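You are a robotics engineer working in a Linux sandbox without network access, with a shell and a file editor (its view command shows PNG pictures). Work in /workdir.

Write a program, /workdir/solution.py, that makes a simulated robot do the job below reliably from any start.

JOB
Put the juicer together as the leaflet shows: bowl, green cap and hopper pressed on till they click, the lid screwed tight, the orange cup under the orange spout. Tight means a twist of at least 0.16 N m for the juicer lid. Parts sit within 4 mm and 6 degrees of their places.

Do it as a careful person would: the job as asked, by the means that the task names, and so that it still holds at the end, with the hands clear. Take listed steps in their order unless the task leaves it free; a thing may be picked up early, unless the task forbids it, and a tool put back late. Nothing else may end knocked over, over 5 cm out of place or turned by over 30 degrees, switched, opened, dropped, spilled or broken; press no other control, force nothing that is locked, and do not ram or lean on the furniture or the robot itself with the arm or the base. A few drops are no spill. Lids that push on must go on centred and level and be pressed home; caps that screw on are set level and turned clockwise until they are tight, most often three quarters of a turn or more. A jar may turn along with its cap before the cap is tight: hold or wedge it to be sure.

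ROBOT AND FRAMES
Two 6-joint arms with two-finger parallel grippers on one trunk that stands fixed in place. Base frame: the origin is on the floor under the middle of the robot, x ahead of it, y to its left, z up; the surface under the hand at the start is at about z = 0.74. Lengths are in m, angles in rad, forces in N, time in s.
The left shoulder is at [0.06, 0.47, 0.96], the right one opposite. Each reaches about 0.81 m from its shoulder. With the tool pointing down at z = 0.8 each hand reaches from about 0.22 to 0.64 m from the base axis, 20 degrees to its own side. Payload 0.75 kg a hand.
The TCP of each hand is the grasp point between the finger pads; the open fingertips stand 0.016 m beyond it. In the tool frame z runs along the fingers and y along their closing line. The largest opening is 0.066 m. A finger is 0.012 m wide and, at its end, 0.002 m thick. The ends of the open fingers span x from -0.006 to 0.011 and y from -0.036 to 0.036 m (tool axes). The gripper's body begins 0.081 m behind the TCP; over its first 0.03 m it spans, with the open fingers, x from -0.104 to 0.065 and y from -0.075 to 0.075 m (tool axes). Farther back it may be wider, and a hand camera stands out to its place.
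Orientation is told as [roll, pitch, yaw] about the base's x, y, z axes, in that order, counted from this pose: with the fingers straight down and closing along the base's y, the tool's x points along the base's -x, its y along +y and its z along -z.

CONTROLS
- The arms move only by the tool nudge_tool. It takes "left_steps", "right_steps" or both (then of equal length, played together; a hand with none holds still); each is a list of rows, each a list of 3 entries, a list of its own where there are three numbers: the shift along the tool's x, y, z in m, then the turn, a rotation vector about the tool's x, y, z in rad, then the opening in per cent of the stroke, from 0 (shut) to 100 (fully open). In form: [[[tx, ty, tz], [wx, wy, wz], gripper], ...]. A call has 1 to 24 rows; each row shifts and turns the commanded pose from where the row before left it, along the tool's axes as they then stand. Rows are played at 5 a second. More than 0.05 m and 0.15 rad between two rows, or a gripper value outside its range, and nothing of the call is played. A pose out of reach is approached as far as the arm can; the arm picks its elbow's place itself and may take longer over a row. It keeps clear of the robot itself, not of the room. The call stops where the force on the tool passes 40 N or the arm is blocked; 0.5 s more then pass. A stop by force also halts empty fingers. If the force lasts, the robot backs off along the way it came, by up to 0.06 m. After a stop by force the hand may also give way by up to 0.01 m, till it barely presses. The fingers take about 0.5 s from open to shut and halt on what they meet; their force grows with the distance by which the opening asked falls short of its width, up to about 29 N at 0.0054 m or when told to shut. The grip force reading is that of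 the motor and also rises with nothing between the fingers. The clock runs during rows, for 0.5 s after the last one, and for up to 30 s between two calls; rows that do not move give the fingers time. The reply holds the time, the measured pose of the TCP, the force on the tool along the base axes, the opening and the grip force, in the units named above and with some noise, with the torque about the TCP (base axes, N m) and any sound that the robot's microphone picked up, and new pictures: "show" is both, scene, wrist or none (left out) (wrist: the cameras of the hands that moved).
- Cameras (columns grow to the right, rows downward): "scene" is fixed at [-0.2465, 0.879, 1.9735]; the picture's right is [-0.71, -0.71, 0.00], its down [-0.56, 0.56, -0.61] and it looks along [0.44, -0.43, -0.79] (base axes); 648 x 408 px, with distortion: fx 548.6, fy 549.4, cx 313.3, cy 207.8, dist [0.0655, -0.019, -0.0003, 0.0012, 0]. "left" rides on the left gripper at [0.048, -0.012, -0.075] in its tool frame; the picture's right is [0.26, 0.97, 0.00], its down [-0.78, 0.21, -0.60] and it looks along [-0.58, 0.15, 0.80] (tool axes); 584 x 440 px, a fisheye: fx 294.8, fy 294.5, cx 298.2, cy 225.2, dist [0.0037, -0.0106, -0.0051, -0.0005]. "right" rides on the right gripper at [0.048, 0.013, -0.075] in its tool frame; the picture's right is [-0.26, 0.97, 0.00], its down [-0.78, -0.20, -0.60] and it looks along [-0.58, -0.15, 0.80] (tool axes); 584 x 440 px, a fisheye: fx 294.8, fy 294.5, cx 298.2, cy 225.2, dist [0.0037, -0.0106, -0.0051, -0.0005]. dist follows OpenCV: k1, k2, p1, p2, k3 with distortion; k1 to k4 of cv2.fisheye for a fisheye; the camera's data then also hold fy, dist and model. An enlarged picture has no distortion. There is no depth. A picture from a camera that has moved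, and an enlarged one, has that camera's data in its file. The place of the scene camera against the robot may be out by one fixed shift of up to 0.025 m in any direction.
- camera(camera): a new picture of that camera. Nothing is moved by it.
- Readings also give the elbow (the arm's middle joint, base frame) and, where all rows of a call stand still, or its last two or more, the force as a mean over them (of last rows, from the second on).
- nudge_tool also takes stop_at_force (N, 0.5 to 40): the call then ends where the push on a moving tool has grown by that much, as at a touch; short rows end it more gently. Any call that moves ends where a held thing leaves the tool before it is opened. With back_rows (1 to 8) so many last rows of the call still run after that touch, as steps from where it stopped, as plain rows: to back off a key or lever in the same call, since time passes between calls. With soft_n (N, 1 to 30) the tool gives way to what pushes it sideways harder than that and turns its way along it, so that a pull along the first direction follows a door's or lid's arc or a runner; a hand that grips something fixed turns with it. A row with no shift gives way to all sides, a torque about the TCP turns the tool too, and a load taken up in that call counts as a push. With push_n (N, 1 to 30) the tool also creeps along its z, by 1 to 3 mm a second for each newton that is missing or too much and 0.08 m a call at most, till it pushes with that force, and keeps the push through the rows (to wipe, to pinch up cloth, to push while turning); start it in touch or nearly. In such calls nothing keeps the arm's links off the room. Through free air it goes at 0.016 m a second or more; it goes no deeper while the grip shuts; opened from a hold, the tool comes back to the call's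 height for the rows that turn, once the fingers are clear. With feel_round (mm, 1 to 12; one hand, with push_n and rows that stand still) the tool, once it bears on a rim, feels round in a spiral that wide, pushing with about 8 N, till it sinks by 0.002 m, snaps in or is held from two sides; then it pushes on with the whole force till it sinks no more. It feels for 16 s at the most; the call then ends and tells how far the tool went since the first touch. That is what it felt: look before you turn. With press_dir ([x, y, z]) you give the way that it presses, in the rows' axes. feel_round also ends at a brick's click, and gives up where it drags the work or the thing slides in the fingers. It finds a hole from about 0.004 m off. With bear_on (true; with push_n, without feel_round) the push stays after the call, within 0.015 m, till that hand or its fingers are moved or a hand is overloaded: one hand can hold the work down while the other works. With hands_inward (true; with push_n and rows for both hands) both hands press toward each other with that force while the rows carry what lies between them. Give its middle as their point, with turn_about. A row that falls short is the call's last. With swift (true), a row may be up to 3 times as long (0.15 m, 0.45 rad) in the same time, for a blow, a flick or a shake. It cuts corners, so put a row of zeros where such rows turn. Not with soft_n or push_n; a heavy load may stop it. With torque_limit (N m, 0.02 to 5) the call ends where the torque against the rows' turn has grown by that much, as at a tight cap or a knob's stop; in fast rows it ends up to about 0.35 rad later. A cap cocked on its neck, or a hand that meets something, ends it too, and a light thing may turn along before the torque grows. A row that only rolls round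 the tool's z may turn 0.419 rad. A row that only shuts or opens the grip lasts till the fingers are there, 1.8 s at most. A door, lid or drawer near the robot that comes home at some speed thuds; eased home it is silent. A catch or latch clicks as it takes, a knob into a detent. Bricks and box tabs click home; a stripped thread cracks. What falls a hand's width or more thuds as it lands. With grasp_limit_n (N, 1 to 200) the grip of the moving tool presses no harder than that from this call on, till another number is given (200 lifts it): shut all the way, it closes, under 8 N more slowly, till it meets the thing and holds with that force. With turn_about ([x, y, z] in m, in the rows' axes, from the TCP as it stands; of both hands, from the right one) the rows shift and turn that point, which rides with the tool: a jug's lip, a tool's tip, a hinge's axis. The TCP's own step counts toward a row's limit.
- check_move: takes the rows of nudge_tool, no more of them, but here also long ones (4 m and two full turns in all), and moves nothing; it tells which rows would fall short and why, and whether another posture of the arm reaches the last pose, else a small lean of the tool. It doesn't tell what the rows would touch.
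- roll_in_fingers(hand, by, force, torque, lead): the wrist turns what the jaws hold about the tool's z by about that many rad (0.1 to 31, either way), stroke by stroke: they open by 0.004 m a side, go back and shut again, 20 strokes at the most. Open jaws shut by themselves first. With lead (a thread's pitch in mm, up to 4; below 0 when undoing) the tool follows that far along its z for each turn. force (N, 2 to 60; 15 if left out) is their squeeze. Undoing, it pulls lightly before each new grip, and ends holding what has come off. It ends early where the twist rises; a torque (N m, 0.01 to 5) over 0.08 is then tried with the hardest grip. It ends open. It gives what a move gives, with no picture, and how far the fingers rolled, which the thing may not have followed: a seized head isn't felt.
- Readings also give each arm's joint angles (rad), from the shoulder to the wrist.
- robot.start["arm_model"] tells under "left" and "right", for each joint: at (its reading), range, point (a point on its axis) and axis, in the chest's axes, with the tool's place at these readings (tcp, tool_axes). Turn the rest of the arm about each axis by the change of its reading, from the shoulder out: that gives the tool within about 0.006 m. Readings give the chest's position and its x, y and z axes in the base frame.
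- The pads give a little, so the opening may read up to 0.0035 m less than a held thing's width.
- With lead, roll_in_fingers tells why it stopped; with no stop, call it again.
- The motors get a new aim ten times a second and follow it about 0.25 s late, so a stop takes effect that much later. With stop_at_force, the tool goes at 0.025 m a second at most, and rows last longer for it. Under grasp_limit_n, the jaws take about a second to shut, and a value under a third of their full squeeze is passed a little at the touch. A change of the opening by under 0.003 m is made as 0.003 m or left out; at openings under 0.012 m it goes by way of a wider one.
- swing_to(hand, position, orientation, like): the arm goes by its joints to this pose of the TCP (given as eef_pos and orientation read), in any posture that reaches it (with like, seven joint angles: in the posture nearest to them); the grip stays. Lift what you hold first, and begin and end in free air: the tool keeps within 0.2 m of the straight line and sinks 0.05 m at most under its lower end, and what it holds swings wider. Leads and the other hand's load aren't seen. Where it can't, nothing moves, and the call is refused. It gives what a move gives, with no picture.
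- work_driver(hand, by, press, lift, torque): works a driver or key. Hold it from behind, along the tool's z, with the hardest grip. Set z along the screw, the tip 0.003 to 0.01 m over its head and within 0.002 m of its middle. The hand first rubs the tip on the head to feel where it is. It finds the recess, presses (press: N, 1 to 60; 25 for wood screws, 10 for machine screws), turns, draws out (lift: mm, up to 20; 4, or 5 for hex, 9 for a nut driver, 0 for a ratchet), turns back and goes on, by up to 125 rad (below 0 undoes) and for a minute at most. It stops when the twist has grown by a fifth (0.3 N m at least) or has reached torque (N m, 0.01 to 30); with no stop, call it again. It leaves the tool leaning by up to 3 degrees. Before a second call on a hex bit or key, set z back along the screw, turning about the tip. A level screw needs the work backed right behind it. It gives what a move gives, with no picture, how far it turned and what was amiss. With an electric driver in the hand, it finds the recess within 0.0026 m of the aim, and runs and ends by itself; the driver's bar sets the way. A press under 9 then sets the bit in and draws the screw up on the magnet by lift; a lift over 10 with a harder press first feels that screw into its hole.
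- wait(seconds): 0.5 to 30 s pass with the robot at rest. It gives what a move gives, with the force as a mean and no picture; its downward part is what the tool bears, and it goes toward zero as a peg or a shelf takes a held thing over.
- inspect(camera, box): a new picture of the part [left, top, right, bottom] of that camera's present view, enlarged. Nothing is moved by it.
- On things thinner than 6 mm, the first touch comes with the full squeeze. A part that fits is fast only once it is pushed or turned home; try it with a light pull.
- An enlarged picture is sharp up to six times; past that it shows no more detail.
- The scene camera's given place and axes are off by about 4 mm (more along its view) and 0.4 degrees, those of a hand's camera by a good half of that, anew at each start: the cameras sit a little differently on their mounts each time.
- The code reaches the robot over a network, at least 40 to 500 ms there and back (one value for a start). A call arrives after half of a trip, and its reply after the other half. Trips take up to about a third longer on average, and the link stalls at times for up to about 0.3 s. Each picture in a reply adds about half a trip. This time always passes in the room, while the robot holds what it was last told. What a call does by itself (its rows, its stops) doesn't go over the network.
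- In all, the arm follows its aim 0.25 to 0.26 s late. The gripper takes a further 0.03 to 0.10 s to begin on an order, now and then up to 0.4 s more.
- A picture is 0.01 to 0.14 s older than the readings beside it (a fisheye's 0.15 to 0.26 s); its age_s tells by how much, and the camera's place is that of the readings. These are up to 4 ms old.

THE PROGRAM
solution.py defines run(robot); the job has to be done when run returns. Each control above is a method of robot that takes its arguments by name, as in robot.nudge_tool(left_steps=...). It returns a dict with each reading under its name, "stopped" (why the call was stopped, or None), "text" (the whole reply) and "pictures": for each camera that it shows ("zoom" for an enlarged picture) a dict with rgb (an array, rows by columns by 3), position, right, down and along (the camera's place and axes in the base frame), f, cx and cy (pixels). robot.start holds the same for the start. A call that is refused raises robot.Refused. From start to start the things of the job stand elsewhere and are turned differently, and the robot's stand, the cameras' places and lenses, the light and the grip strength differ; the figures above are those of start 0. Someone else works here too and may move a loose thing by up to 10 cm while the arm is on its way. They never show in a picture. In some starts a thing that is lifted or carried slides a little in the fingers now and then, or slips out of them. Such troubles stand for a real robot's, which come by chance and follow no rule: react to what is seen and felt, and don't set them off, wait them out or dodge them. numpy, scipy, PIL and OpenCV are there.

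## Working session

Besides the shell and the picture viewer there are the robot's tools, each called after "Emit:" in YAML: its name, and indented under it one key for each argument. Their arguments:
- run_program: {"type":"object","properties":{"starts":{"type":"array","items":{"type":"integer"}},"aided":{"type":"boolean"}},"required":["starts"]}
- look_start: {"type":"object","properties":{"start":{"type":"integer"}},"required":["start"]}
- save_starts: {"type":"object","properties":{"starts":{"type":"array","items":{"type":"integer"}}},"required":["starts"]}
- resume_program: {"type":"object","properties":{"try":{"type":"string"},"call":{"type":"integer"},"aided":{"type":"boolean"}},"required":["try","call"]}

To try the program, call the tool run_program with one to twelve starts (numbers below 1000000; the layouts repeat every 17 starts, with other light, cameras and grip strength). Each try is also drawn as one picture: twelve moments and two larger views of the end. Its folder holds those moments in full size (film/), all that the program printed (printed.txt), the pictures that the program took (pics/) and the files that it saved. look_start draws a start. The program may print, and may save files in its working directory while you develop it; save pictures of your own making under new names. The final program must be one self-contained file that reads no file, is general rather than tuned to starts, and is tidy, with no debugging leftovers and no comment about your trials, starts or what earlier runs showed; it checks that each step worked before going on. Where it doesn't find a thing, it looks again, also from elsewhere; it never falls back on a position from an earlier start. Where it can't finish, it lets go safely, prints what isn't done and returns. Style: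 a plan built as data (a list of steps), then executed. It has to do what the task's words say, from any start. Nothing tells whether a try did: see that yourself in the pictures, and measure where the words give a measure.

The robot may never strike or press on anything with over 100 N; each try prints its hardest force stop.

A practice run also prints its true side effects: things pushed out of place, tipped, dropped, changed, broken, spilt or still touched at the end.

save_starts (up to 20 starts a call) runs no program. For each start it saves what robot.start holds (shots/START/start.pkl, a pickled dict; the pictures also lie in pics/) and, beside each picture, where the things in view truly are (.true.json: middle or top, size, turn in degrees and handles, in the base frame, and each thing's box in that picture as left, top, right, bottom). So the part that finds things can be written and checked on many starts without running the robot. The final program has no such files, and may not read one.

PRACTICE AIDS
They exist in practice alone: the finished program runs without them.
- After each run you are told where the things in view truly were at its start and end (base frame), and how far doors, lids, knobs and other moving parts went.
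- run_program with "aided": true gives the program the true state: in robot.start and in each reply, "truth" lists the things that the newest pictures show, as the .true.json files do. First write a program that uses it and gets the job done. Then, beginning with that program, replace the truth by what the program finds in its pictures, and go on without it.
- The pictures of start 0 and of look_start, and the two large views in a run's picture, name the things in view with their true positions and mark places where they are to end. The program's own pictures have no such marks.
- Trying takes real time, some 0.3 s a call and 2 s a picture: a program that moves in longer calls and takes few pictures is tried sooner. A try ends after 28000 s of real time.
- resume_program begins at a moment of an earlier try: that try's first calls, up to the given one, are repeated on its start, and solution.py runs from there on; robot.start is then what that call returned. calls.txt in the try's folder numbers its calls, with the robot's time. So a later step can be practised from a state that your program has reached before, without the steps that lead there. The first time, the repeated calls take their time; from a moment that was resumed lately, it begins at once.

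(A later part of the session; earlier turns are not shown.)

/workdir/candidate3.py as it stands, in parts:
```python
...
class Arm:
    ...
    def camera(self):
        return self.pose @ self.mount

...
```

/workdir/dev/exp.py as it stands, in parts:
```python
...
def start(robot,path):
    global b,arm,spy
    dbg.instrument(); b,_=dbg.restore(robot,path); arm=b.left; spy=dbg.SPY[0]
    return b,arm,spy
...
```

View /tmp/m.png

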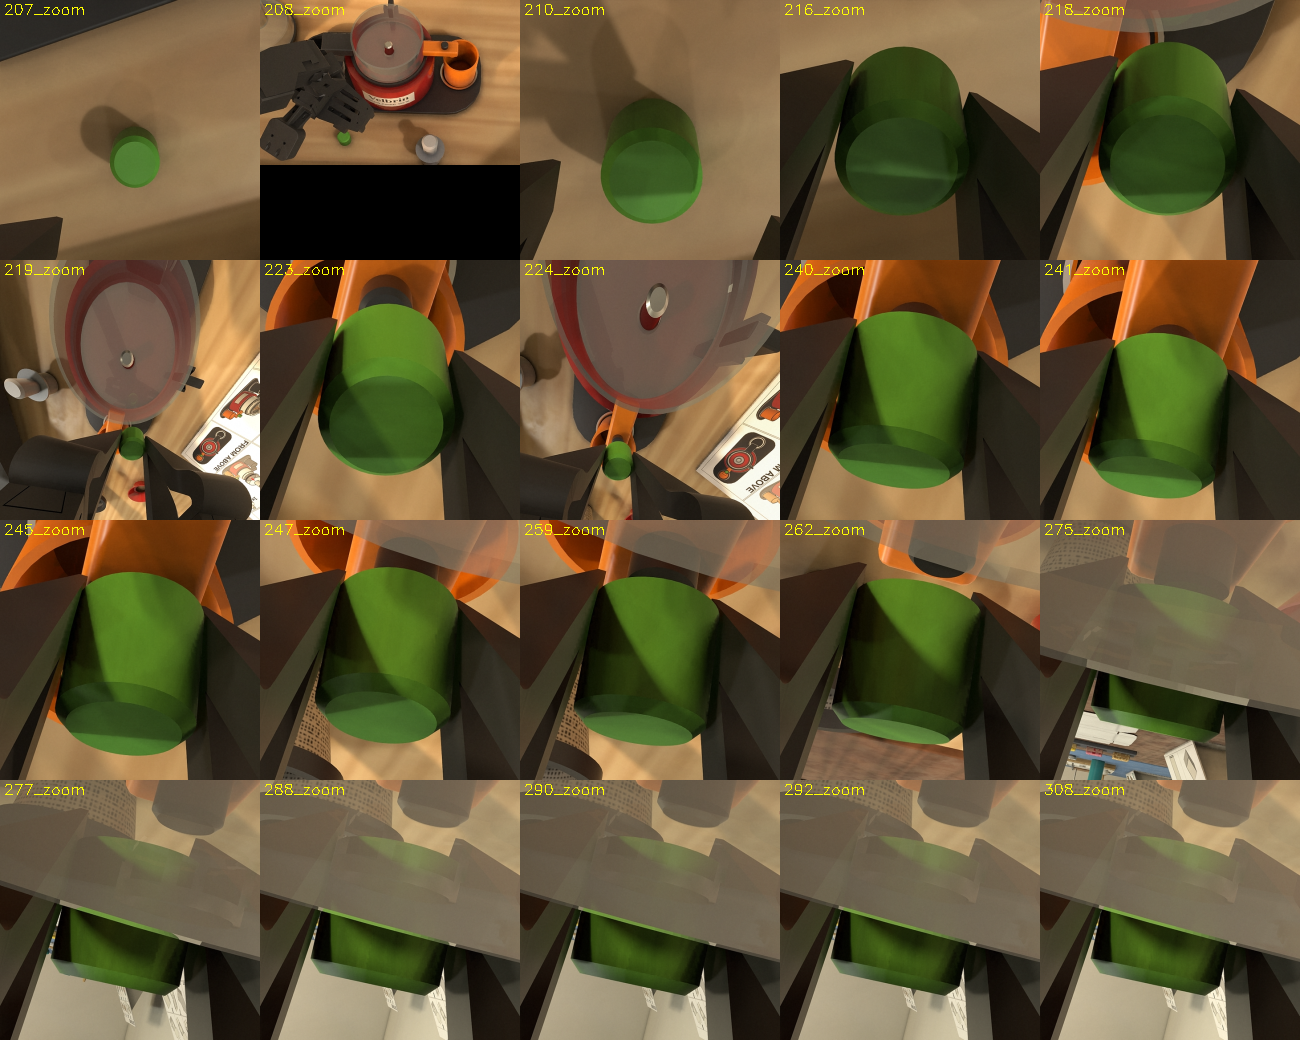

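```bash
cd /workdir/dev; cat dbg.py stub.txt ../r.sh; cat bench.py; grep -n -A14 '^LYING' parts.py find.py vis.py | head -60; grep -n -B1 -A6 '"cap"' parts.py | head -60
```

```text
import pickle, os, time, sys, numpy as np, cv2
import vis, arm as A, bench as B, plan as PL, job as J
from job import *
np.set_printoptions(linewidth=200,suppress=True,precision=1)
NAMES={'juicer base':'base','juice cup':'juice cup','pulp cup':'pulp cup','wiper frame':'wiper','juicer strainer':'strainer','juicer auger':'auger','food pusher':'pusher','juicer bowl':'bowl','drip stop cap':'cap','juicer lid':'lid','juicer hopper':'hopper','juicer leaflet':'leaflet'}
def true_poses(things):
    out={}
    for t in things:
        n=NAMES.get(t['name'])
        if n:
            T=frame([*t['centre'][:2],t['foot_top_z'][0]],[0,0,np.radians(t['yaw'])])
            if n=='bowl': T=T@frame((-0.003,-0.0125,0))
            out[n]=T
    return out
def layout(k):
    import dl
    return true_poses(dl.truth(k).values())
def overlay(view,things,T,blockers=(),im=None,col=(0,255,255)):
    im=view.rgb[...,::-1].copy() if im is None else im
    px,_,_,_=outline(view,things,T,blockers)
    for u in np.round(px).astype(int): im[u[1],u[0]:u[0]+2]=col
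    return im
def nameof(solids):
    return next((n for n,s in SHAPES.items() if s is solids),'tips')
LOG=[None]
def log(*a):
    if LOG[0]: print(*a,file=LOG[0],flush=True)
class Spy:
    def __init__(s,robot,n=0): s._r=robot; s.start=robot.start; s.Refused=robot.Refused; s.n=n; s.t=0; s.truth={}
    def __getattr__(s,k):
        def call(**kw):
            r=getattr(s._r,k)(**kw); s.n+=1; s.t=r.get('t',s.t)
            if 'truth' in r:
                for t in r['truth']:
                    n=NAMES.get(t['name']); old=s.truth.get(n); s.truth[n]=t
                    if old and n and np.linalg.norm(np.subtract(old['centre'],t['centre']))>0.008 and not any(a.load==n for a in (BENCH[0].left,BENCH[0].right)) and n not in BENCH[0].fitted or (old and n=='base' and np.linalg.norm(np.subtract(old['centre'],t['centre']))>0.004):
                        log(f'   TRUTH {n} {old["centre"]} -> {t["centre"]} yaw {old["yaw"]}->{t["yaw"]} tilt {t["tilt"]}')
            std=('t:','left_','right_','chest ')
            extra=[l for l in r['text'].split('\n') if l and not l.startswith(std) and 'joints allow' not in l and 'stops so far' not in l] if k not in('inspect','camera') else []
            if extra or r['stopped']: log(f'   [{s.n} t={s.t}]',{a:b for a,b in kw.items() if 'steps' not in a and a not in('press_dir','turn_about')},' | '.join(extra)[:300],*([r.get(h+'_wrist_force') for h in('left','right') if h+'_steps' in kw] if r['stopped'] else []))
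            return r
        return call
SPY=[None]; BENCH=[None]; FITS=[]
_fit=vis.fit
def fit(view,things,prior,cov,blockers=()):
    f=_fit(view,things,prior,cov,blockers); n=SPY[0].n; name=nameof(things[0][0]); os.makedirs('o',exist_ok=True)
    d=inv(prior)@f.pose; who=sys._getframe(1).f_code.co_name; who=sys._getframe(2).f_code.co_name if who=='match' else who
    log(f'   [{n}] {who} {name} {f.score:.2f} n={f.count} d={d[:3,3]*1000} {np.degrees(rotvec(d))}')
    who='anchor' if who=='<dictcomp>' else who; FITS.append(n)
    tag=f'o/{n:03d}_{who}_{name.replace(" ","")}{FITS.count(n) if FITS.count(n)>1 else ""}'
    im=overlay(view,things,f.pose,blockers); cv2.imwrite(tag+'.jpg',im,[1,85])
    p=dict(view.picture); p['rgb']=cv2.imencode('.png',p['rgb'])[1]
    if f.score<0.45 or os.path.exists('/workdir/dev/DUMP'):
        pickle.dump(dict(pic=p,things=things,prior=prior,cov=cov,blockers=blockers,fit=tuple(f)),open(tag+'.pkl','wb'))
    return f
_init=View.__init__
def init(s,p,k=1): _init(s,p,k); s.picture=dict(p,scale=k)
View.__init__=init
def snapshot(bench,tag,**more):
    spy=SPY[0]
    st=dict(n=spy.n,start=spy.start,more=more,bench={k:v for k,v in bench.__dict__.items() if k not in('link','left','right','scene','arms')},snaps=bench.link.snaps,pops=bench.link.pops,eyes={n:{k:v for k,v in getattr(bench,n).__dict__.items() if k not in('link','arms')} for n in('left','right','scene')})
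    st['start']={k:v for k,v in spy.start.items()}; st['start']['pictures']={c:dict(p,rgb=np.zeros(p['rgb'].shape[:2]+(0,),np.uint8)) for c,p in spy.start['pictures'].items()}
    for n in('left','right'): st['eyes'][n]['reply']={k:v for k,v in st['eyes'][n]['reply'].items() if k!='pictures'}
    os.makedirs('s',exist_ok=True); pickle.dump(st,open(f's/{spy.n:03d}.pkl','wb'))
def restore(robot,path):
    st=pickle.load(open(path,'rb')); spy=Spy(robot,st['n']); spy.start=st['start']; SPY[0]=spy
    b=Bench(spy); b.__dict__.update(st['bench']); b.link.snaps=st.get('snaps',st.get('clicks',0)); b.link.pops=st.get('pops',0)
    for n,d in st['eyes'].items(): getattr(b,n).__dict__.update(d)
    BENCH[0]=b
    return b,st['more']
def wrap(mod,name,after=None):
    f=getattr(mod,name)
    def g(*a,**k):
        t=time.process_time()
        r=f(*a,**k)
        log(f'  {name} [{SPY[0].n} t={SPY[0].t}] cpu {time.process_time()-t:.1f}', after(r,*a,**k) if after else '')
        return r
    setattr(mod,name,g)
def F(arm): return np.array(arm.reply[arm.hand+'_wrist_force'])
def errs(b):
    t=SPY[0].truth; T=true_poses(t.values()); out=[]
    for n,P in b.poses.items():
        if n not in T or (b.area is not None and n not in b.last_seen): continue
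        if n in ROUND and (t[n]['tilt']>2 or not stands(P)): out.append(f"{n[:4]} {np.round((apply(P,middle_of(n))-t[n]['centre'])*1000).astype(int).tolist()} tilt {np.degrees(slope_of(P)):.0f}/{t[n]['tilt']}")
        else: out.append(f"{n[:4]} {np.round((P-T[n])[:2,3]*1000).astype(int).tolist()}"+(f" {np.degrees(yaw_of(inv(T[n])@P)):.0f}d" if n not in ROUND else ''))
    return ' '.join(out)
def rel(b,name,seat,pose):
    """estimated and true offset of the load from its seat"""
    t=SPY[0].truth; est=pose[:3,3]-(b.poses['base']@seat)[:3,3]
    if name not in t or 'base' not in t: return f'est {est*1000}'
    T=true_poses([t[name],t['base']]); B=T['base'].copy(); B[:3,:3]=(B@turn(np.clip(yaw_of(inv(B)@b.poses['base']),-0.009,0.009)))[:3,:3]
    tr=T[name][:3,3]-(B@seat)[:3,3]
    return f'REL {name} est {est*1000} true {tr*1000} tilt {t[name]["tilt"]}'
def instrument():
    LOG[0]=open('log.txt','w'); A.fit=B.fit=J.fit=fit
    wrap(J,'plan_route',lambda r,*a: f'{r[0].arm.hand} cost {r[0].cost:.2f} direct {r[1]} tilt {np.degrees(np.arccos(np.clip(-r[0].grasp[2,2],-1,1))):.0f} target {r[0].target[:3,3]*1000} {np.degrees(slope_of(r[0].target)):.0f}')
    wrap(J,'lower',lambda r,arm,*a,**k: f'{k} F {F(arm)} w {arm.width}')
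    wrap(J,'rests_in',lambda r,b,step,seat,pose: f'{r} {np.degrees(misfit(b,seat,pose)[2]):.1f} '+rel(b,step.part,seat,pose)); wrap(J,'offer',lambda r,b,step,seat: rel(b,step.part,seat,b.left.pose@b.left.hold))
    wrap(J,'press',lambda r,b,n: f'{n} snaps {b.link.snaps}')
    wrap(J,'look_on_juicer',lambda r,b,step,seat,*s,**k: f'{k} '+('None' if r is None else f'{np.round((apply(r,middle_of(step.part))-SPY[0].truth[step.part]["centre"])*1000)} tilt {np.degrees(slope_of(r)):.0f}/{SPY[0].truth[step.part]["tilt"]}' if step.part in SPY[0].truth else ''))
    wrap(J,'screw',lambda r,arm: arm.angles[5]); wrap(J,'regrip'); wrap(J,'put_aside',lambda r,b,arm: arm.pose[:3,3]*1000); wrap(J,'recover')
    wrap(B.Bench,'vantage',lambda r,b,arm,tool: f"{arm.share_seen(tool,b.points('base',b.poses['base'])[::7]):.2f} shift {(arm.true(arm.linkage.pose(r))-tool)[:2,3]*1000}")
    wrap(J,'pick',lambda r,b,m,n: f'w {m.arm.width} f {m.arm.reply[m.arm.hand+"_finger_force"]}')
    wrap(B.Bench,'seek',lambda r,b,e,v,m,n,f: f'{n} {f} merit {r.merit:.2f} score {r.score:.2f} share {r.share:.2f}'); wrap(B.Bench,'scan',lambda r,b,e: f'missing {b.missing} '+errs(b)); wrap(B.Bench,'anchor',lambda r,b: errs(b))
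    n=A.Arm.nudge
    def nudge(s,rows,**o):
        r=n(s,rows,**o)
        if 'torque_limit' in o or o.get('push_n',0)>7: log(f"    push {o['push_n']:.0f} z {s.pose[2,3]*1000:.1f} F {F(s)} q5 {s.angles[5]:.2f} Tz {s.reply[s.hand+'_wrist_torque'][2]}")
        return r
    A.Arm.nudge=nudge
    adv=J.advance
    def advance(b,step):
        BENCH[0]=b; snapshot(b,'',part=step.part); log(f'== {step.part} call {SPY[0].n} t={SPY[0].t}')
        try: return adv(b,step)
        except Trouble as e: log('!! TROUBLE',step.part,e); raise
    J.advance=advance
def stage(p,seed):
    rng=np.random.default_rng(seed); due=[None]; done=set(); _run=A.Arm.run; _pick=J.pick
    def pick(b,m,n):
        _pick(b,m,n)
        if m.arm.load and n not in done:
            done.add(n)
            if rng.random()<p*(0.4 if n in('bowl','wiper') else 1): due[0]=int(rng.choice([1,2,3,4,6,9,12,16]))
    def run_(s,rows,**o):
        k=due[0]
        if s.load and k is not None and len(rows)>3 and not o:
            due[0]=None; k=min(k,len(rows)-2); w=min(100,100*(s.width+0.007)/STROKE); rows=[list(r) for r in rows[:k+2]]
            for r in rows[k:]: r[2]=w
            _run(s,rows); s.lead,s.heading=np.zeros(6),np.zeros(6)
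            raise Trouble('STAGED drop of %s at row %d from %.2f'%(s.load,k,(s.pose@s.hold)[2,3]-0.74))
        return _run(s,rows,**o)
    J.pick=pick; A.Arm.run=run_
    _co=J.carry_out
    def carry_out(b,step):
        try: _co(b,step)
        except Trouble:
            log('!! TROUBLE GAVE UP',step.part); print('GAVE UP',step.part)
            if step.part in('bowl','lid','hopper','pusher') or any(a.load for a in b.arms): raise
            if step.part in b.missing: b.missing.remove(step.part); b.poses.pop(step.part,None)
            b.fallen.discard(step.part)
            if b.missing: raise
    J.carry_out=carry_out
def stage_over(p,seed):
    rng=np.random.default_rng(seed); done=set(); _offer=J.offer
    def offer(b,step,seat):
        arm=b.left
        if step.part not in done and rng.random()<p*(0 if step.part in('bowl','juice cup','pulp cup','cap') else 1):
            done.add(step.part); clear=max(b.top()+0.025-seat[2,3],step.entry+0.04)
            a=rng.uniform(0,6.28); r=rng.uniform(0.008,0.028); T=frame((r*np.cos(a),r*np.sin(a),0))@over(b,seat,clear)
            b.travel(arm,arm.solve(T)); arm.opening=min(STROKE,arm.width+0.008); arm.nudge([arm.row()]*5)
            raise Trouble('STAGED drop of %s over the seat, %.0f mm aside'%(step.part,r*1000))
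        done.add(step.part)
        return _offer(b,step,seat)
    J.offer=offer
def run(robot,path=None,drops=0,over=0):
    instrument()
    if over: stage_over(over,int(abs(robot.start['left_eef_pos'][0])*1e4)); stage(0,0)
    if drops: stage(drops,int(abs(robot.start['left_eef_pos'][0])*1e4))
    if path:
        b,more=restore(robot,path); k=[s.part for s in PLAN].index(more['part'])
        J.PLAN=PLAN[k:]; J.Bench=lambda r: b; J.run(SPY[0])
    else:
        SPY[0]=Spy(robot); J.run(SPY[0])
    verdict()
def verdict():
    spy=SPY[0]; r=spy.camera(camera='scene')
    if 'truth' not in r: return
    T=true_poses(spy.truth.values()); bad=[]
    for st in PLAN:
        e=(T[st.part][:3,3]-(T['base']@st.seat)[:3,3])*1000 if st.part in T else np.full(3,999.)
        if np.linalg.norm(e[:2])>3.2 or abs(e[2])>1.4 or spy.truth[st.part]['tilt']>3: bad.append(f"{st.part} {e} tilt {spy.truth.get(st.part,{}).get('tilt')}")
    log('VERDICT','OK' if not bad and BENCH[0].link.snaps-BENCH[0].link.pops==3 else 'FAIL',bad,'snaps',BENCH[0].link.snaps,'t',spy.t,errs(BENCH[0]))
def survey_only(robot):
    instrument(); SPY[0]=Spy(robot); b=BENCH[0]=Bench(SPY[0])
    try: b.survey()
    except Trouble as e: print(e)
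    print('t',SPY[0].t,errs(b))
import sys; sys.path.insert(0,'/workdir/dev')
import dbg
def run(robot): dbg.run(robot)
#!/bin/bash
cd /workdir/runs; W=${W:-170} ../sum.sh $1_* | uniq -c | cut -c7- | sed 's/^1 //' | grep -v "rests_in"; grep -h "rests_in.*False" $1_*/log.txt | sed -E 's/.*REL ([a-z ]+) est.*/\1/' | sort | uniq -c | tr '\n' ' '; echo; date
from arm import *


# ---------------------------------------------------------------------- bench

PLATFORM_X = 0.2
TABLE = [([box("wood", (0, 1200), (-1200, 1500), (700, 740))], np.eye(4))]
ROOM = [([box("black", (-300, PLATFORM_X / MM), (-620, 620), (740, 835)),
          Lathe("black", [(0, 835), (65, 835), (65, 2000), (0, 2000)], (-255, 0))]
         + [Lathe("black", [(0, 835), (95, 835), (95, 900), (55, 900), (55, 1000), (0, 1000)], (60, y))
            for y in (-470, 470)], np.eye(4))]
TURNS = np.radians(np.arange(0, 360, 15))
Find = namedtuple("Find", "merit score share pose fit")

# Ways to fold an arm away: its swing toward the other arm (rad), and the TCP's reach and height.
PARKS = [(2.15, 0.33, 0.97), (1.55, 0.24, 1.1), (-1.55, 0.24, 1.1), (-1.0, 0.5, 1.08)]

# Places at which a hand looks for what the scene camera doesn't show.
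LOOKOUTS = [(0.42, 0.25), (0.42, -0.1), (0.42, 0.65), (0.42, -0.35), (0.3, 0.02)]


def stands(pose):
    """Whether a thing stands upright on the table itself."""
    return abs(pose[2, 3] - TABLE_Z) < 0.0003 and pose[2, 2] > 0.99999


def table_doubt(name, pose, shift, yaw):
    """The doubt about a thing that has slid and turned; one that doesn't stand on the table may also lean or be propped up."""
    if stands(pose):
        return doubt(frame(pose[:3, 3]), (shift, shift, 0), (0, 0, 0 if name in ROUND else yaw))
    return doubt(frame(apply(pose, middle_of(name))), (shift, shift, 0.7 * shift), (yaw, yaw, 1.5 * yaw))


def explain(eye, pose, found, *doubts):
    """Where a fit puts a thing, its share of the surprise told from the eye's under the first doubt that allows for it."""
    surprise = difference(eye.camera @ found.pose, pose)
    for own in doubts:
        pull = np.linalg.solve(own + eye.unsure, surprise)
        if pull @ surprise < 25:
            break
    return moved(pose, own @ pull)


class Bench:
    """Where everything is, as far as the cameras have told."""

    def __init__(self, robot):
        self.link = Link(robot)
        self.left, self.right = self.arms = Arm(self.link, "left"), Arm(self.link, "right")
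        self.scene = Scene(self.link, self.arms)
        self.poses = {}
        self.fitted = {"base": np.eye(4)}
        self.clicked, self.unheard, self.pressed_in_vain = set(), set(), []
        self.missing, self.fallen, self.glimpsed = list(SHAPES), set(), []
        self.last_seen, self.best_glimpse, self.mistaken = {}, {}, []
        self.anchored, self.area = False, None

    # What stands where.

    def group(self, name):
        """A part, or the base with all that is fitted to it, in its own frame."""
        return [(SHAPES[part], seat) for part, seat in (self.fitted if name == "base" else {name: np.eye(4)}).items()]

    def points(self, name, pose):
        parts = self.fitted if name == "base" else {name: np.eye(4)}
        return np.vstack([apply(pose @ seat, SKINS[part]) for part, seat in parts.items()])

    def things(self, *but):
        return [thing for name, pose in self.poses.items() if name not in but for thing in placed(self.group(name), pose)]

    def obstacles(self, *but):
        return self.things(*but) + ROOM

    def top(self):
        """The height of the juicer so far."""
        return self.points("base", np.eye(4))[:, 2].max()
< truncated lines 259-304 >
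...se=False):
        """Folds an arm away, its load upright, where it hides least from the scene camera, or else least of the same."""
        table, shoulder = table_grid((0.22, -0.42), (0.68, 0.8), 0.03), arm.linkage.shoulder
        stance = turn(-arm.angles[0]) @ frame(-arm.pose[:3, 3]) @ arm.pose if arm.load else DOWN
        parks = [arm.linkage.angles(frame((*shoulder[:2], height), (0, 0, -swing * np.sign(shoulder[1])))
                                    @ frame((reach, 0, 0)) @ stance)
                 for swing, reach, height in ([(1.0, 0.38, 1.1), (-1.0, 0.38, 1.1)] if arm.load else PARKS)]
        hidden = np.array([1 - clearness(self.scene.camera[:3, 3], table, arm.solids(q)) for q in parks])
        cost = hidden.mean(1) + 0.02 * np.arange(len(parks))
        goal = parks[np.argmin(cost + otherwise * hidden @ hidden[cost.argmin()])]
        if np.abs(goal - arm.angles).max() > 0.15:
            self.travel(arm, goal)

    # Looking.

    def match(self, eye, name, pose, own, view=None):
        """Fits a thing, expected at pose with the doubt own, to a picture from the eye."""
        back = inv(eye.camera)
        if view is None:
            points = self.points(name, pose)[::5]
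            spread = 0.008 + 2 * np.sqrt(carried(own + eye.unsure, inv(pose))[:2, :2].trace() / 2)
            view = eye.look(np.vstack([points + (x, y, 0) for x in (-spread, spread) for y in (-spread, spread)]))
        blockers = eye.blockers() + placed(self.things(name, *self.missing), back)
        return fit(view, self.group(name), back @ pose, carried(eye.unsure + own, back), blockers), view

    def sight(self, arm, name, shift=0.001, yaw=0.01):
        """Finds a thing with the hand's camera, and from it the hand's true pose; gives the picture."""
        pose = self.poses[name]
        own = table_doubt(name, pose, shift, yaw)
        found, view = self.match(arm, name, pose, own)
        if found.score < (FAIR if name == "base" else GOOD):
            raise self.lose(name)
        self.poses[name] = explain(arm, pose, found, own * (0.0005 / shift) ** 2, own)
        arm.correct(self.poses[name], found)
        return view

    def sees_juicer(self, arm, tool):
        return arm.share_seen(tool, self.points("base", self.poses["base"])[::7]) > 0.2

    def vantage(self, arm, tool):
        """The joint readings for the tool's pose, moved aside as far as it takes to see the juicer past the load."""
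        body, things = arm.body(arm.width), self.obstacles()
        for shift in [frame()] + [turn(a) @ frame((r, 0, 0)) @ turn(-a) for r in (0.04, 0.08, 0.12) for a in TURNS[::2]]:
            q = arm.solve(shift @ tool)
            if self.sees_juicer(arm, shift @ tool) and arm.linkage.strain(q) < np.inf and arm.clearance(q, things, body) > 0.01:
                return q
        return arm.solve(tool)

    def share_shown(self, eye, view, name, pose):
        """How much of a thing at that pose a picture would show."""
        points = apply(inv(eye.camera), self.points(name, pose)[::3])
        hiders = eye.blockers() + placed(self.things(name, *self.missing), inv(eye.camera))
        return np.mean(view.shows(view.project(points)) * clearness(np.zeros(3), points, hiders))

    def review(self, place, *but):
        """Checks with the scene camera that nothing near a place has been moved meanwhile."""
        near = {name: self.points(name, pose) for name, pose in self.poses.items() if name not in but}
        near = {name: points for name, points in near.items() if np.linalg.norm((points - place)[:, :2], axis=1).min() < 0.18}
        view = self.scene.look(np.vstack([place, *near.values()]))
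        for name in near:
            pose = self.poses[name]
            if name != "leaflet" and self.share_shown(self.scene, view, name, pose) > 0.6:
                found, _ = self.match(self.scene, name, pose, table_doubt(name, pose, 0.003, 0.02), view)
                if found.score < FAIR:
                    raise self.lose(name)

    def stances(self, name, fallen):
        """The ways in which a thing may stand on the table, or else lie about after a fall."""
        if fallen:
            tilts = [LYING[name], TOPPLED[name]] if name in ROUND else []
            sides = [turn(a) @ on_side(name, np.radians(tilt)) for tilt in tilts for a in (TURNS[::2] if tilt < 180 else [0])]
            return sides + [raised(stance, 0.006) for stance in self.stances(name, False)]
        if name == "base" and self.anchored:
            return [turn(yaw_of(self.poses[name]) + a) for a in TURNS[:7] - TURNS[3]]
        return [np.eye(4)] if name in ROUND else [turn(a) for a in (TURNS[15:22] if name == "leaflet" else TURNS)]

    def overlaps(self, name, pose):
        """Whether a thing at that pose would be in one that is known to be there."""
        return gap(self.points(name, pose)[::3], self.things(*self.missing)) < (-0.004 if stands(pose) else -0.015)

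    def nearness(self, name, pose):
        """How likely it is that a lost thing has got as far as that pose; less so where a find has proved mistaken."""
        away = np.linalg.norm((pose[:3, 3] - self.last_seen.get(name, pose[:3, 3]))[:2])
        mistakes = sum(np.linalg.norm(apply(pose, middle_of(name)) - place) < 0.05 for place in self.mistaken)
        return (0.4 + 0.6 * np.exp(-(away / 0.3) ** 4)) * 0.6 ** mistakes

    def seek(self, eye, view, maps, name, fallen):
        """Tries the places that suit a thing's colours by its shape in a close view; gives the best find, if any."""
        group, middle = self.group(name), middle_of(name)
        tried, best = [], Find(0, 0, 0, None, None)
        places = likely_places(view, eye.camera, maps, group, self.stances(name, fallen))
        if name in self.poses and fallen != stands(self.poses[name]):
            places.append((0.6, self.poses[name]))
        for hope, pose in sorted(((colour * self.nearness(name, pose), pose) for colour, pose in places), key=lambda p: -p[0]):
            if hope < max(0.2, best.merit / 0.85) or len(tried) == (30 if fallen and eye is not self.scene else 6):
                break
            near = [other for other in tried if np.linalg.norm(apply(pose - other, middle)) < 0.025]
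            if any(np.linalg.norm(rotvec(inv(other) @ pose)) < 0.45 for other in near) or self.overlaps(name, pose):
                continue
            if self.share_shown(eye, view, name, pose) > 0.25:
                tried.append(pose)
                own = table_doubt(name, pose, 0.007, 0.13)
                found, _ = self.match(eye, name, pose, own)
                colour = colour_scores(view, eye.camera, maps, placed(group, eye.camera @ found.pose), np.zeros((1, 3)))[0]
                colour = max(colour, found.score - 0.3)
                share = self.share_shown(eye, view, name, eye.camera @ found.pose)
                merit = colour * found.score * min(share + 0.3, 1) * self.nearness(name, pose)
                if found.score > 0.4 and colour > 0.2 and merit > best.merit:
                    best = Find(merit, found.score, share, explain(eye, pose, found, own), found)
        return best

    def note(self, eye, name, found):
        """Takes a find for true if it is good enough; else a hand has to look at it. Tells which."""
        self.poses[name] = found.pose
        if eye is self.scene:
            sure = found.score > CLEAR and stands(found.pose) and name not in self.fallen
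        else:
            sure = found.score > (GOOD if np.linalg.norm(found.fit.pose[:3, 3]) < 0.36 else 0.75)
        if (sure and found.share > 0.6) or (eye is self.scene and name in ("base", "leaflet")):
            self.confirm(name)
            if eye is not self.scene or (name == "base" and not self.anchored):
                eye.correct(found.pose, found.fit)
            return True
        self.glimpsed.append(name)
        self.best_glimpse[name] = max(found, self.best_glimpse.get(name, found), key=lambda find: find.merit)
        if not stands(found.pose):
            self.fallen.add(name)
        return False

    def scan(self, eye):
        """Looks over the table for what is missing; doubtful finds wait till the clear ones have taken their places."""
        view = eye.look(np.vstack([table_grid(*WORK_AREA, 0.1) + UP * z for z in (0, 0.15)]))
        maps, doubtful = paint_maps(view, eye.camera), {}
        arms = [thing for arm in self.arms
                for thing in (placed(arm.cargo(), arm.pose) if arm is eye else arm.solids(arm.angles))]
        erase(view, eye.camera, maps, arms + ROOM + self.things(*self.missing))
        for name in [name for name in SHAPES if name in self.missing]:
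            found = self.seek(eye, view, maps, name, False)
            if name in self.fallen or (found.score < 0.65 and name in LYING and self.area is not None):
                found = max(found, self.seek(eye, view, maps, name, True), key=lambda find: find.merit + 0.03 * (find is found))
            if found.score < CLEAR and name != "base":
                doubtful[name] = found
            elif found.merit and self.note(eye, name, found):
                erase(view, eye.camera, maps, placed(self.group(name), found.pose))
        for name, found in sorted(doubtful.items(), key=lambda item: -item[1].merit):
            if found.merit and not self.overlaps(name, found.pose):
                self.note(eye, name, found)

    def look_out(self, x, y, height):
        """Scans from over a place with the nearer hand, once a known thing has told where that hand truly is."""
        arm = self.left if y > 0.03 else self.right
        arm.opening = arm.opening if arm.load else STROKE
        self.hover(arm, x, y, height)
        seen = {name: arm.share_seen(arm.pose, self.points(name, pose)[::3]) / np.linalg.norm((pose - arm.pose)[:3, 3])
                for name, pose in self.poses.items() if name not in self.missing + ["leaflet", "cap"]}
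        if max(seen.values(), default=0) > 1:
            with suppress(Trouble):
                self.sight(arm, max(seen, key=seen.get), 0.004, 0.02)
        self.scan(arm)

    def look_closer(self):
        """Has a hand look at what was only glimpsed, and from lower down if that leaves it in doubt."""
        for height in (0.98, 0.92):
            names, self.glimpsed = dict.fromkeys(self.glimpsed), []
            for name in names:
                if name in self.missing and name != "leaflet":
                    self.look_out(*apply(self.poses[name], middle_of(name))[:2], height)

    def survey(self):
        """Finds all that is missing: with the scene camera, past the arms either way, and with the hands' cameras.

        What stays in doubt is taken to be where it was best seen; the hand looks again before it grasps.
        """
        def wanted():
            return [name for name in self.missing if name != "leaflet"]
        lost = [name for name in self.missing if name in self.poses]
        for otherwise in (False, True):
            if self.missing:
                self.park(self.left, otherwise)
                self.park(self.right, otherwise)
                self.scan(self.scene)
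            if "base" not in self.missing and not self.anchored:
                self.anchor()
                self.scan(self.scene)
            self.glimpsed += [name for name in lost if otherwise != (name in self.fallen)]
            self.look_closer()
        for x, y in LOOKOUTS:
            if wanted():
                self.look_out(x, y, 1.08)
                self.look_closer()
        for name in set(wanted()) & set(self.best_glimpse):
            self.poses[name] = self.best_glimpse[name].pose
            self.confirm(name)
        self.missing = wanted()
        if self.missing:
            raise Trouble("not found: " + ", ".join(self.missing))
        if self.area is None:
            self.area = ConvexHull([pose[:2, 3] for name, pose in self.poses.items() if name != "leaflet"]).equations

    def anchor(self):
        """Ties the scene camera to the left hand's view of the base, and settles which end of the base is which."""
        arm, before = self.left, self.poses["base"]
        arm.opening = 0.05
        self.hover(arm, *before[:2, 3], 1.02)
        arm.calibrate()
        own = table_doubt("base", before, 0.025, 0.04)
        rough, view = self.match(arm, "base", before, own)
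        fits = {a: fit(view, self.group("base"), rough.pose @ turn(a), doubt(rough.pose, 0.004, 0.03), arm.blockers())
                for a in (0, np.pi)}
        a = max(fits, key=lambda a: fits[a].score)
        if fits[a].score < FAIR:
            raise self.lose("base")
        before = before @ turn(a)
        after = explain(arm, before, fits[a], own)
        arm.correct(after, fits[a])
        self.poses["base"] = before
        self.review(before[:3, 3])
        error = frame(after[:3, 3] - before[:3, 3])
        self.scene.camera = error @ self.scene.camera
        self.poses = {name: error @ pose for name, pose in self.poses.items()}
        self.anchored = True
parts.py:53:LYING = {"juice cup": 87, "pulp cup": 87, "cap": 90, "wiper": 93, "strainer": 72, "auger": 81, "lid": 115, "hopper": 61,
parts.py-54-         "pusher": 82}
parts.py-55-TOPPLED = {"juice cup": 180, "pulp cup": 180, "cap": 180, "wiper": 180, "strainer": 180, "auger": 116, "lid": 180,
parts.py-56-           "hopper": 180, "pusher": 106}
parts.py-57-
parts.py-58-
parts.py-59-def middle_of(name):
parts.py-60-    return UP * (SKINS[name][:, 2].max() + SKINS[name][:, 2].min()) / 2
parts.py-61-
parts.py-62-
parts.py-63-def on_side(name, tilt):
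parts.py-64-    """The pose of a round part that lies at that tilt on z = 0, with its middle over the origin."""
parts.py-65-    r, z = np.vstack([solid.profile for solid in SHAPES[name]]).T
parts.py-66-    foot = (-middle_of(name)[2] * np.sin(tilt), 0, (r * np.sin(tilt) - z * np.cos(tilt)).max())
parts.py-67-    return frame(foot, (0, tilt, 0))
42-                    soft=(2, 3))],
43:    "cap": [Lathe("green", [(0, 10), (6, 10), (6, 0), (10.9, 0), (10.9, 20), (8.9, 22), (0, 22)], soft=(1,))],
44-    "pusher": [Lathe("grey", [(0, 0), (14, 0), (18, 3.5), (18, 45), (24, 45), (24, 49), (11, 49),
45-                              (13, 88), (10, 92), (0, 92)])],
46-    "pulp cup": cup("black"),
47-    "leaflet": [Hull("print", [(x, y + d, z) for x in (-210, 210) for y, z in ((-97, 4), (54, 264)) for d in (0, 2)])],
48-}
49-ROUND = set(SHAPES) - {"base", "bowl", "leaflet"}
--
52-# The tilts (degrees) at which the round parts lie on their sides, and those at which they lie head down.
53:LYING = {"juice cup": 87, "pulp cup": 87, "cap": 90, "wiper": 93, "strainer": 72, "auger": 81, "lid": 115, "hopper": 61,
54-         "pusher": 82}
55:TOPPLED = {"juice cup": 180, "pulp cup": 180, "cap": 180, "wiper": 180, "strainer": 180, "auger": 116, "lid": 180,
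56-           "hopper": 180, "pusher": 106}
57-
58-
59-def middle_of(name):
60-    return UP * (SKINS[name][:, 2].max() + SKINS[name][:, 2].min()) / 2
61-
```

```bash
cd /workdir; cp dev/stub.txt solution.py; sed -n 78,130p dev/bench.py
```

```text
    def roof(self):
        """How high the juicer reaches, with a lost part that may have fallen on it."""
        return TABLE_Z + self.top() + 0.09 * bool(self.fallen.intersection(self.missing))

    def lose(self, name):
        if name not in self.missing:
            self.missing.append(name)
            self.last_seen.setdefault(name, self.poses[name][:3, 3])
            if name in self.fallen:
                self.mistaken.append(apply(self.poses[name], middle_of(name)))
        return Trouble("the %s is not where it was" % name)

    def drop(self, name, pose):
        """Notes that a part has fallen from that pose."""
        self.poses[name] = frame((*pose[:2, 3], TABLE_Z))
        trouble = self.lose(name)
        self.fallen.add(name)
        return trouble

    def confirm(self, name):
        self.missing.remove(name)
        self.best_glimpse.pop(name, None)
        if stands(self.poses[name]):
            self.fallen.discard(name)

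    # Moving about.

    def other(self, arm):
        return self.right if arm is self.left else self.left

    def travel(self, arm, goal):
        other = self.other(arm)
        arm.travel(goal, self.obstacles() + TABLE + other.solids(other.angles), self.roof() + 0.02)

    def hover(self, arm, x, y, height):
        """Brings the hand, pointing down, to where its camera looks down on that place."""
        way = np.array([x, y]) - arm.linkage.shoulder[:2]
        reach = np.clip(np.linalg.norm(way) - 0.05, 0.22, 0.5)
        tool = frame((*(arm.linkage.shoulder[:2] + unit(way) * reach), 0.9), (0, 0, np.arctan2(way[1], way[0]))) @ DOWN
        if self.anchored and np.linalg.norm((tool - self.poses["base"])[:2, 3]) < 0.14:
            height = max(height, self.roof() + 0.04)
        self.park(self.other(arm))
        self.travel(arm, arm.above(arm.solve(tool), height)[-1])

    def park(self, arm, otherwise=False):
        """Folds an arm away, its load upright, where it hides least from the scene camera, or else least of the same."""
        table, shoulder = table_grid((0.22, -0.42), (0.68, 0.8), 0.03), arm.linkage.shoulder
        stance = turn(-arm.angles[0]) @ frame(-arm.pose[:3, 3]) @ arm.pose if arm.load else DOWN
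        parks = [arm.linkage.angles(frame((*shoulder[:2], height), (0, 0, -swing * np.sign(shoulder[1])))
                                    @ frame((reach, 0, 0)) @ stance)
                 for swing, reach, height in ([(1.0, 0.38, 1.1), (-1.0, 0.38, 1.1)] if arm.load else PARKS)]
        hidden = np.array([1 - clearness(self.scene.camera[:3, 3], table, arm.solids(q)) for q in parks])
        cost = hidden.mean(1) + 0.02 * np.arange(len(parks))
```

Emit:
run_program:
  starts: [206]
  aided: true

```text
start 206: the program ran to its end; ended at 787 s after 502 calls; force stops 0; side effects: none; picture: runs/077_start206/film.png
truly, at the start (base frame, m): juicer base middle [0.397, 0.1, 0.802], turned -90.0 degrees; juice cup middle [0.241, -0.283, 0.779], turned 111.0 degrees; pulp cup middle [0.368, -0.376, 0.779], turned 58.0 degrees; wiper frame middle [0.543, 0.502, 0.775], turned -5.0 degrees; juicer strainer middle [0.364, -0.256, 0.782], turned -95.0 degrees; juicer auger middle [0.253, -0.415, 0.787], turned -158.0 degrees; food pusher middle [0.245, 0.027, 0.786], turned -33.0 degrees; juicer bowl middle [0.28, 0.401, 0.77], turned -74.0 degrees; drip stop cap middle [0.271, 0.176, 0.751], turned 21.0 degrees; juicer lid middle [0.472, 0.345, 0.792], turned -176.0 degrees; juicer hopper middle [0.522, -0.228, 0.758], turned -106.0 degrees
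truly, at the end (base frame, m): juicer base middle [0.396, 0.1, 0.802], turned -91.0 degrees; juice cup middle [0.395, -0.02, 0.791], turned 153.0 degrees; pulp cup middle [0.399, 0.217, 0.791], turned -2.0 degrees; wiper frame middle [0.395, 0.1, 0.875], turned -55.0 degrees; juicer strainer middle [0.397, 0.099, 0.883], turned -71.0 degrees; juicer auger middle [0.396, 0.1, 0.891], turned -71.0 degrees; food pusher middle [0.396, 0.098, 0.995], turned -78.0 degrees; juicer bowl middle [0.408, 0.096, 0.865], turned -91.0 degrees; drip stop cap middle [0.395, 0.008, 0.874], turned 145.0 degrees; juicer lid middle [0.396, 0.1, 0.938], turned 129.0 degrees; juicer hopper middle [0.396, 0.1, 0.997], turned -19.0 degrees
pulp cup: the strainer is not where it was
The juicer is put together.
```

```bash
cd /workdir; cp candidate3.py solution.py; sed -n '/== cap/,/== wiper/p' runs/077_start206/log.txt | cut -c1-200 | head -90
```

```text
== cap call 186 t=274.4
  plan_route [186 t=274.4] cpu 2.8 left cost 4.15 direct True tilt 0 target [397.2   7.7 863. ] 0
   [189] sight cap 0.91 n=201 d=[1.6 0.6 1.2] [-0.2 -0.1  0. ]
   [190] review base 0.69 n=1727 d=[ 0.2 -0.3  0.7] [ 0.  -0.1  0.4]
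   [190] review pusher 0.80 n=173 d=[-0.8 -1.7  1.1] [-0.1 -0.  -0. ]
   [192] sight cap 0.95 n=184 d=[ 0.2  1.1 -0.5] [ 0.1 -0.   0. ]
   [197] check_hold cap 0.75 n=163 d=[-1.2  1.2 -1.2] [ 0.1 -0.4 -0. ]
  pick [197 t=296.3] cpu 1.3 w 0.0207 f 8.8
== cap call 197 t=296.3
  plan_route [197 t=296.3] cpu 0.2 left cost 1.87 direct True tilt 1 target [397.2   7.7 863. ] 0
  vantage [197 t=296.3] cpu 0.0 0.39 shift [20.  34.6]
   [199] check_hold cap 0.75 n=169 d=[ 0.1 -0.1 -0.1] [-0.3 -0.2  0. ]
   [200] sight base 0.79 n=1540 d=[ 2.4 -0.5 -1.7] [ 0.2  0.  -0.1]
   [203] check_hold cap 0.73 n=169 d=[ 0.2 -0.   0.2] [ 0.  -0.2 -0. ]
   [204] sight base 0.72 n=1675 d=[-0.2  0.1 -0.7] [0.  0.2 0.1]
  offer [216 t=317.6] cpu 1.4 REL cap est [ 0.6  0.4 12.7] true [ 0.3 -0.  13. ] tilt 0
  lower [217 t=320.3] cpu 0.0 {} F [ 2.8 -3.4  6.3] w 0.0215
   [219] check_hold cap 0.86 n=178 d=[ 1.3 -0.6  3.2] [-1.2 -1.3  0. ]
  rests_in [219 t=321.4] cpu 0.0 True 1.6 REL cap est [0.2 0.9 3.3] true [ 0.3 -1.   1. ] tilt 1
    push 8 z 884.9 F [ 0.8 -2.2  9.1] q5 0.67 Tz -0.02
    push 12 z 884.8 F [ 4.7 -6.3 14.1] q5 0.67 Tz 0.01
    push 15 z 884.6 F [ 4.5 -5.5 15.7] q5 0.67 Tz 0.03
    push 19 z 884.5 F [ 2.6 -3.5 19.7] q5 0.67 Tz 0.01
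   [225 t=331.1] {'push_n': 23.062869899229682} heard: snap
    push 23 z 883.4 F [ 3.2 -2.9 23.3] q5 0.67 Tz -0.03
   [226 t=333.1] {} left hand out of reach, approached as far as the arm can: row 1 (row 1: the arm can't take that pose from this posture; short by 0.0 m and 0.07 rad)
== cap call 227 t=334.9
== wiper call 227 t=334.9
```

```bash
cd /workdir; cat > solution.py <<'E'
def run(robot):
    r = robot.camera(camera="left")
    for k in ("t", "left_eef_pos", "left_orientation", "left_wrist_force", "left_gripper_width", "left_finger_force", "left_joint angles"):
        print(k, r.get(k))
    r2 = robot.camera(camera="scene")
    for t in r["truth"] + r2["truth"]:
        if t["name"] in ("drip stop cap", "juicer base"):
            print(t["name"], t["centre"], t["tilt"], t["foot_top_z"])
E
```

```text
(no output)
```

Emit:
resume_program:
  try: "076_start206"
  call: 191
  aided: true

```text
start 206: the program ran to its end; ended at 287 s after 2 calls; force stops 0; side effects: jc valve is still touched; picture: runs/078_start206/film.png
truly, at the start (base frame, m): juicer base middle [0.397, 0.1, 0.802], turned -90.0 degrees; juice cup middle [0.241, -0.283, 0.779], turned 111.0 degrees; pulp cup middle [0.368, -0.376, 0.779], turned 58.0 degrees; wiper frame middle [0.543, 0.502, 0.775], turned -5.0 degrees; juicer strainer middle [0.364, -0.256, 0.782], turned -95.0 degrees; juicer auger middle [0.253, -0.415, 0.787], turned -158.0 degrees; food pusher middle [0.245, 0.027, 0.786], turned -33.0 degrees; juicer bowl middle [0.28, 0.401, 0.77], turned -74.0 degrees; drip stop cap middle [0.271, 0.176, 0.751], turned 21.0 degrees; juicer lid middle [0.472, 0.345, 0.792], turned -176.0 degrees; juicer hopper middle [0.522, -0.228, 0.758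], turned -106.0 degrees
truly, at the end (base frame, m): juicer base middle [0.397, 0.1, 0.802], turned -90.0 degrees; juice cup middle [0.397, -0.019, 0.791], turned 154.0 degrees; pulp cup middle [0.398, 0.217, 0.791], turned -1.0 degrees; wiper frame middle [0.543, 0.502, 0.775], turned -5.0 degrees; juicer strainer middle [0.364, -0.256, 0.782], turned -95.0 degrees; juicer auger middle [0.253, -0.415, 0.787], turned -158.0 degrees; food pusher middle [0.245, 0.027, 0.786], turned -33.0 degrees; juicer bowl middle [0.409, 0.097, 0.865], turned -90.0 degrees; drip stop cap middle [0.396, 0.009, 0.908], turned 141.0 degrees; juicer lid middle [0.472, 0.345, 0.792], turned -176.0 degrees; juicer hopper middle [0.522, -0.228, 0.758], turned -106.0 degrees; juicer leaflet middle [0.706, 0.141, 0.873], turned -96.0 degrees
t None
left_eef_pos None
left_orientation None
left_wrist_force None
left_gripper_width None
left_finger_force None
left_joint angles None
juicer base [0.397, 0.1, 0.802] 0 [0.74, 0.865]
drip stop cap [0.396, 0.009, 0.908] 0 [0.897, 0.919]
juicer base [0.397, 0.1, 0.802] 0 [0.74, 0.865]
drip stop cap [0.396, 0.009, 0.908] 0 [0.897, 0.919]
```

Emit:
resume_program:
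  try: "076_start206"
  call: 202
  aided: true

```text
start 206: the program ran to its end; ended at 297 s after 2 calls; force stops 0; side effects: jc valve is still touched; picture: runs/079_start206/film.png
truly, at the start (base frame, m): juicer base middle [0.397, 0.1, 0.802], turned -90.0 degrees; juice cup middle [0.241, -0.283, 0.779], turned 111.0 degrees; pulp cup middle [0.368, -0.376, 0.779], turned 58.0 degrees; wiper frame middle [0.543, 0.502, 0.775], turned -5.0 degrees; juicer strainer middle [0.364, -0.256, 0.782], turned -95.0 degrees; juicer auger middle [0.253, -0.415, 0.787], turned -158.0 degrees; food pusher middle [0.245, 0.027, 0.786], turned -33.0 degrees; juicer bowl middle [0.28, 0.401, 0.77], turned -74.0 degrees; drip stop cap middle [0.271, 0.176, 0.751], turned 21.0 degrees; juicer lid middle [0.472, 0.345, 0.792], turned -176.0 degrees; juicer hopper middle [0.522, -0.228, 0.758], turned -106.0 degrees
truly, at the end (base frame, m): juicer base middle [0.397, 0.1, 0.802], turned -90.0 degrees; juice cup middle [0.397, -0.019, 0.791], turned 154.0 degrees; pulp cup middle [0.398, 0.217, 0.791], turned -1.0 degrees; wiper frame middle [0.543, 0.502, 0.775], turned -5.0 degrees; juicer strainer middle [0.364, -0.256, 0.782], turned -95.0 degrees; juicer auger middle [0.253, -0.415, 0.787], turned -158.0 degrees; food pusher middle [0.245, 0.027, 0.786], turned -33.0 degrees; juicer bowl middle [0.409, 0.097, 0.865], turned -90.0 degrees; drip stop cap middle [0.396, 0.006, 0.886], turned 141.0 degrees; juicer lid middle [0.472, 0.345, 0.792], turned -176.0 degrees; juicer hopper middle [0.522, -0.228, 0.758], turned -106.0 degrees; juicer leaflet middle [0.706, 0.141, 0.873], turned -96.0 degrees
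t None
left_eef_pos None
left_orientation None
left_wrist_force None
left_gripper_width None
left_finger_force None
left_joint angles None
juicer base [0.397, 0.1, 0.802] 0 [0.74, 0.865]
drip stop cap [0.396, 0.006, 0.886] 0 [0.875, 0.897]
juicer base [0.397, 0.1, 0.802] 0 [0.74, 0.865]
drip stop cap [0.396, 0.006, 0.886] 0 [0.875, 0.897]
```

Emit:
resume_program:
  try: "076_start206"
  call: 203
  aided: true

```text
start 206: the program ran to its end; ended at 299 s after 2 calls; force stops 0; side effects: jc valve is still touched; picture: runs/080_start206/film.png
truly, at the start (base frame, m): juicer base middle [0.397, 0.1, 0.802], turned -90.0 degrees; juice cup middle [0.241, -0.283, 0.779], turned 111.0 degrees; pulp cup middle [0.368, -0.376, 0.779], turned 58.0 degrees; wiper frame middle [0.543, 0.502, 0.775], turned -5.0 degrees; juicer strainer middle [0.364, -0.256, 0.782], turned -95.0 degrees; juicer auger middle [0.253, -0.415, 0.787], turned -158.0 degrees; food pusher middle [0.245, 0.027, 0.786], turned -33.0 degrees; juicer bowl middle [0.28, 0.401, 0.77], turned -74.0 degrees; drip stop cap middle [0.271, 0.176, 0.751], turned 21.0 degrees; juicer lid middle [0.472, 0.345, 0.792], turned -176.0 degrees; juicer hopper middle [0.522, -0.228, 0.758], turned -106.0 degrees
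truly, at the end (base frame, m): juicer base middle [0.397, 0.1, 0.802], turned -90.0 degrees; juice cup middle [0.397, -0.019, 0.791], turned 154.0 degrees; pulp cup middle [0.398, 0.217, 0.791], turned -1.0 degrees; wiper frame middle [0.543, 0.502, 0.775], turned -5.0 degrees; juicer strainer middle [0.364, -0.256, 0.782], turned -95.0 degrees; juicer auger middle [0.253, -0.415, 0.787], turned -158.0 degrees; food pusher middle [0.245, 0.027, 0.786], turned -33.0 degrees; juicer bowl middle [0.409, 0.097, 0.865], turned -90.0 degrees; drip stop cap middle [0.397, 0.002, 0.878], turned 155.0 degrees; juicer lid middle [0.472, 0.345, 0.792], turned -176.0 degrees; juicer hopper middle [0.522, -0.228, 0.758], turned -106.0 degrees; juicer leaflet middle [0.706, 0.141, 0.873], turned -96.0 degrees
t None
left_eef_pos None
left_orientation None
left_wrist_force None
left_gripper_width None
left_finger_force None
left_joint angles None
juicer base [0.397, 0.1, 0.802] 0 [0.74, 0.865]
drip stop cap [0.397, 0.002, 0.88] 24 [0.863, 0.896]
juicer base [0.397, 0.1, 0.802] 0 [0.74, 0.865]
drip stop cap [0.397, 0.002, 0.879] 24 [0.863, 0.896]
```

```bash
cd /workdir; cp candidate3.py solution.py
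```

```text
(no output)
```

```bash
cd /workdir; cat > solution.py <<'E'
def run(robot):
    print("\n".join(l for l in robot.start["text"].split("\n") if not l.startswith(("right", "chest"))))
E
cat dev/kin.py
```

```text
from find import *


# ---------------------------------------------------------------- kinematics

DOWN = frame(w=(0, np.pi, 0))


def read_pose(reply, hand):
    T = frame(reply[hand + "_eef_pos"])
    T[:3, :3] = Rotation.from_euler("xyz", reply[hand + "_orientation"]).as_matrix()
    return T @ DOWN


class Linkage:
    """Waist, shoulder, elbow and a three-axis wrist; angles are counted alike on both arms."""

    def __init__(self, start, hand):
        model = start["arm_model"][hand]
        point, at = np.array(model["point"]), model["at"]
        self.shoulder = start["chest position"] + point[1]
        self.upper = np.linalg.norm(point[3] - point[1])
        self.fore = np.linalg.norm(point[5] - point[3])
        self.hand = np.linalg.norm(model["tcp"] - point[5])
        elbow, outward = point[3] - point[1], unit((point[5] - point[1])[:2])
        self.crank = np.arctan2(elbow[:2] @ outward, elbow[2]) - at[1]
        self.limits = np.delete(model["range"], 2, 0)

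    def links(self, q):
        """The poses of the upper arm, the forearm and the tool, each with its z along its length."""
        upper = frame(self.shoulder, (0, 0, q[0])) @ frame(w=(0, q[1] + self.crank, 0))
        fore = upper @ frame((0, 0, self.upper), (0, q[2] - self.crank, 0))
        wrist = fore @ frame((0, 0, self.fore), (0, 0, q[3])) @ frame(w=(0, q[4], 0))
        return upper, fore, wrist @ frame((0, 0, self.hand), (0, 0, q[5]))

    def pose(self, q):
        return self.links(q)[2]

    def angles(self, T):
        """The joint angles for a tool pose; the arm is stretched toward one that is out of reach."""
        x, y, z = T[:3, 3] - self.hand * T[:3, 2] - self.shoulder
        span = np.clip(np.sqrt(x * x + y * y + z * z), 0.05, self.upper + self.fore - 1e-4)
        line = np.arctan2(np.hypot(x, y), z)
        up, fore = (np.arccos((a * a + span * span - b * b) / (2 * a * span))
                    for a, b in ((self.upper, self.fore), (self.fore, self.upper)))
        waist, shoulder = np.arctan2(y, x), line - up - self.crank
        R = (turn(waist) @ frame(w=(0, line + fore, 0)))[:3, :3].T @ T[:3, :3]
        return np.array([waist, shoulder, line + fore - shoulder, np.arctan2(R[1, 2], R[0, 2]),
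                         np.arccos(np.clip(R[2, 2], -1, 1)), np.arctan2(R[2, 1], -R[2, 0])])

    def strain(self, q):
        """Near zero in an easy posture, infinite in one too close to the end of the arm's reach."""
        room = np.r_[np.minimum(q - self.limits[:, 0], self.limits[:, 1] - q).min() - 0.08,
                     q[2] - self.crank - 0.38, q[4] - 0.3]
        if room.min() <= 0:
            return np.inf
        return (np.maximum(1 - room / 0.35, 0) ** 2).sum() + 0.03 * q[5] ** 2 + 0.1 * q[3] ** 2
```

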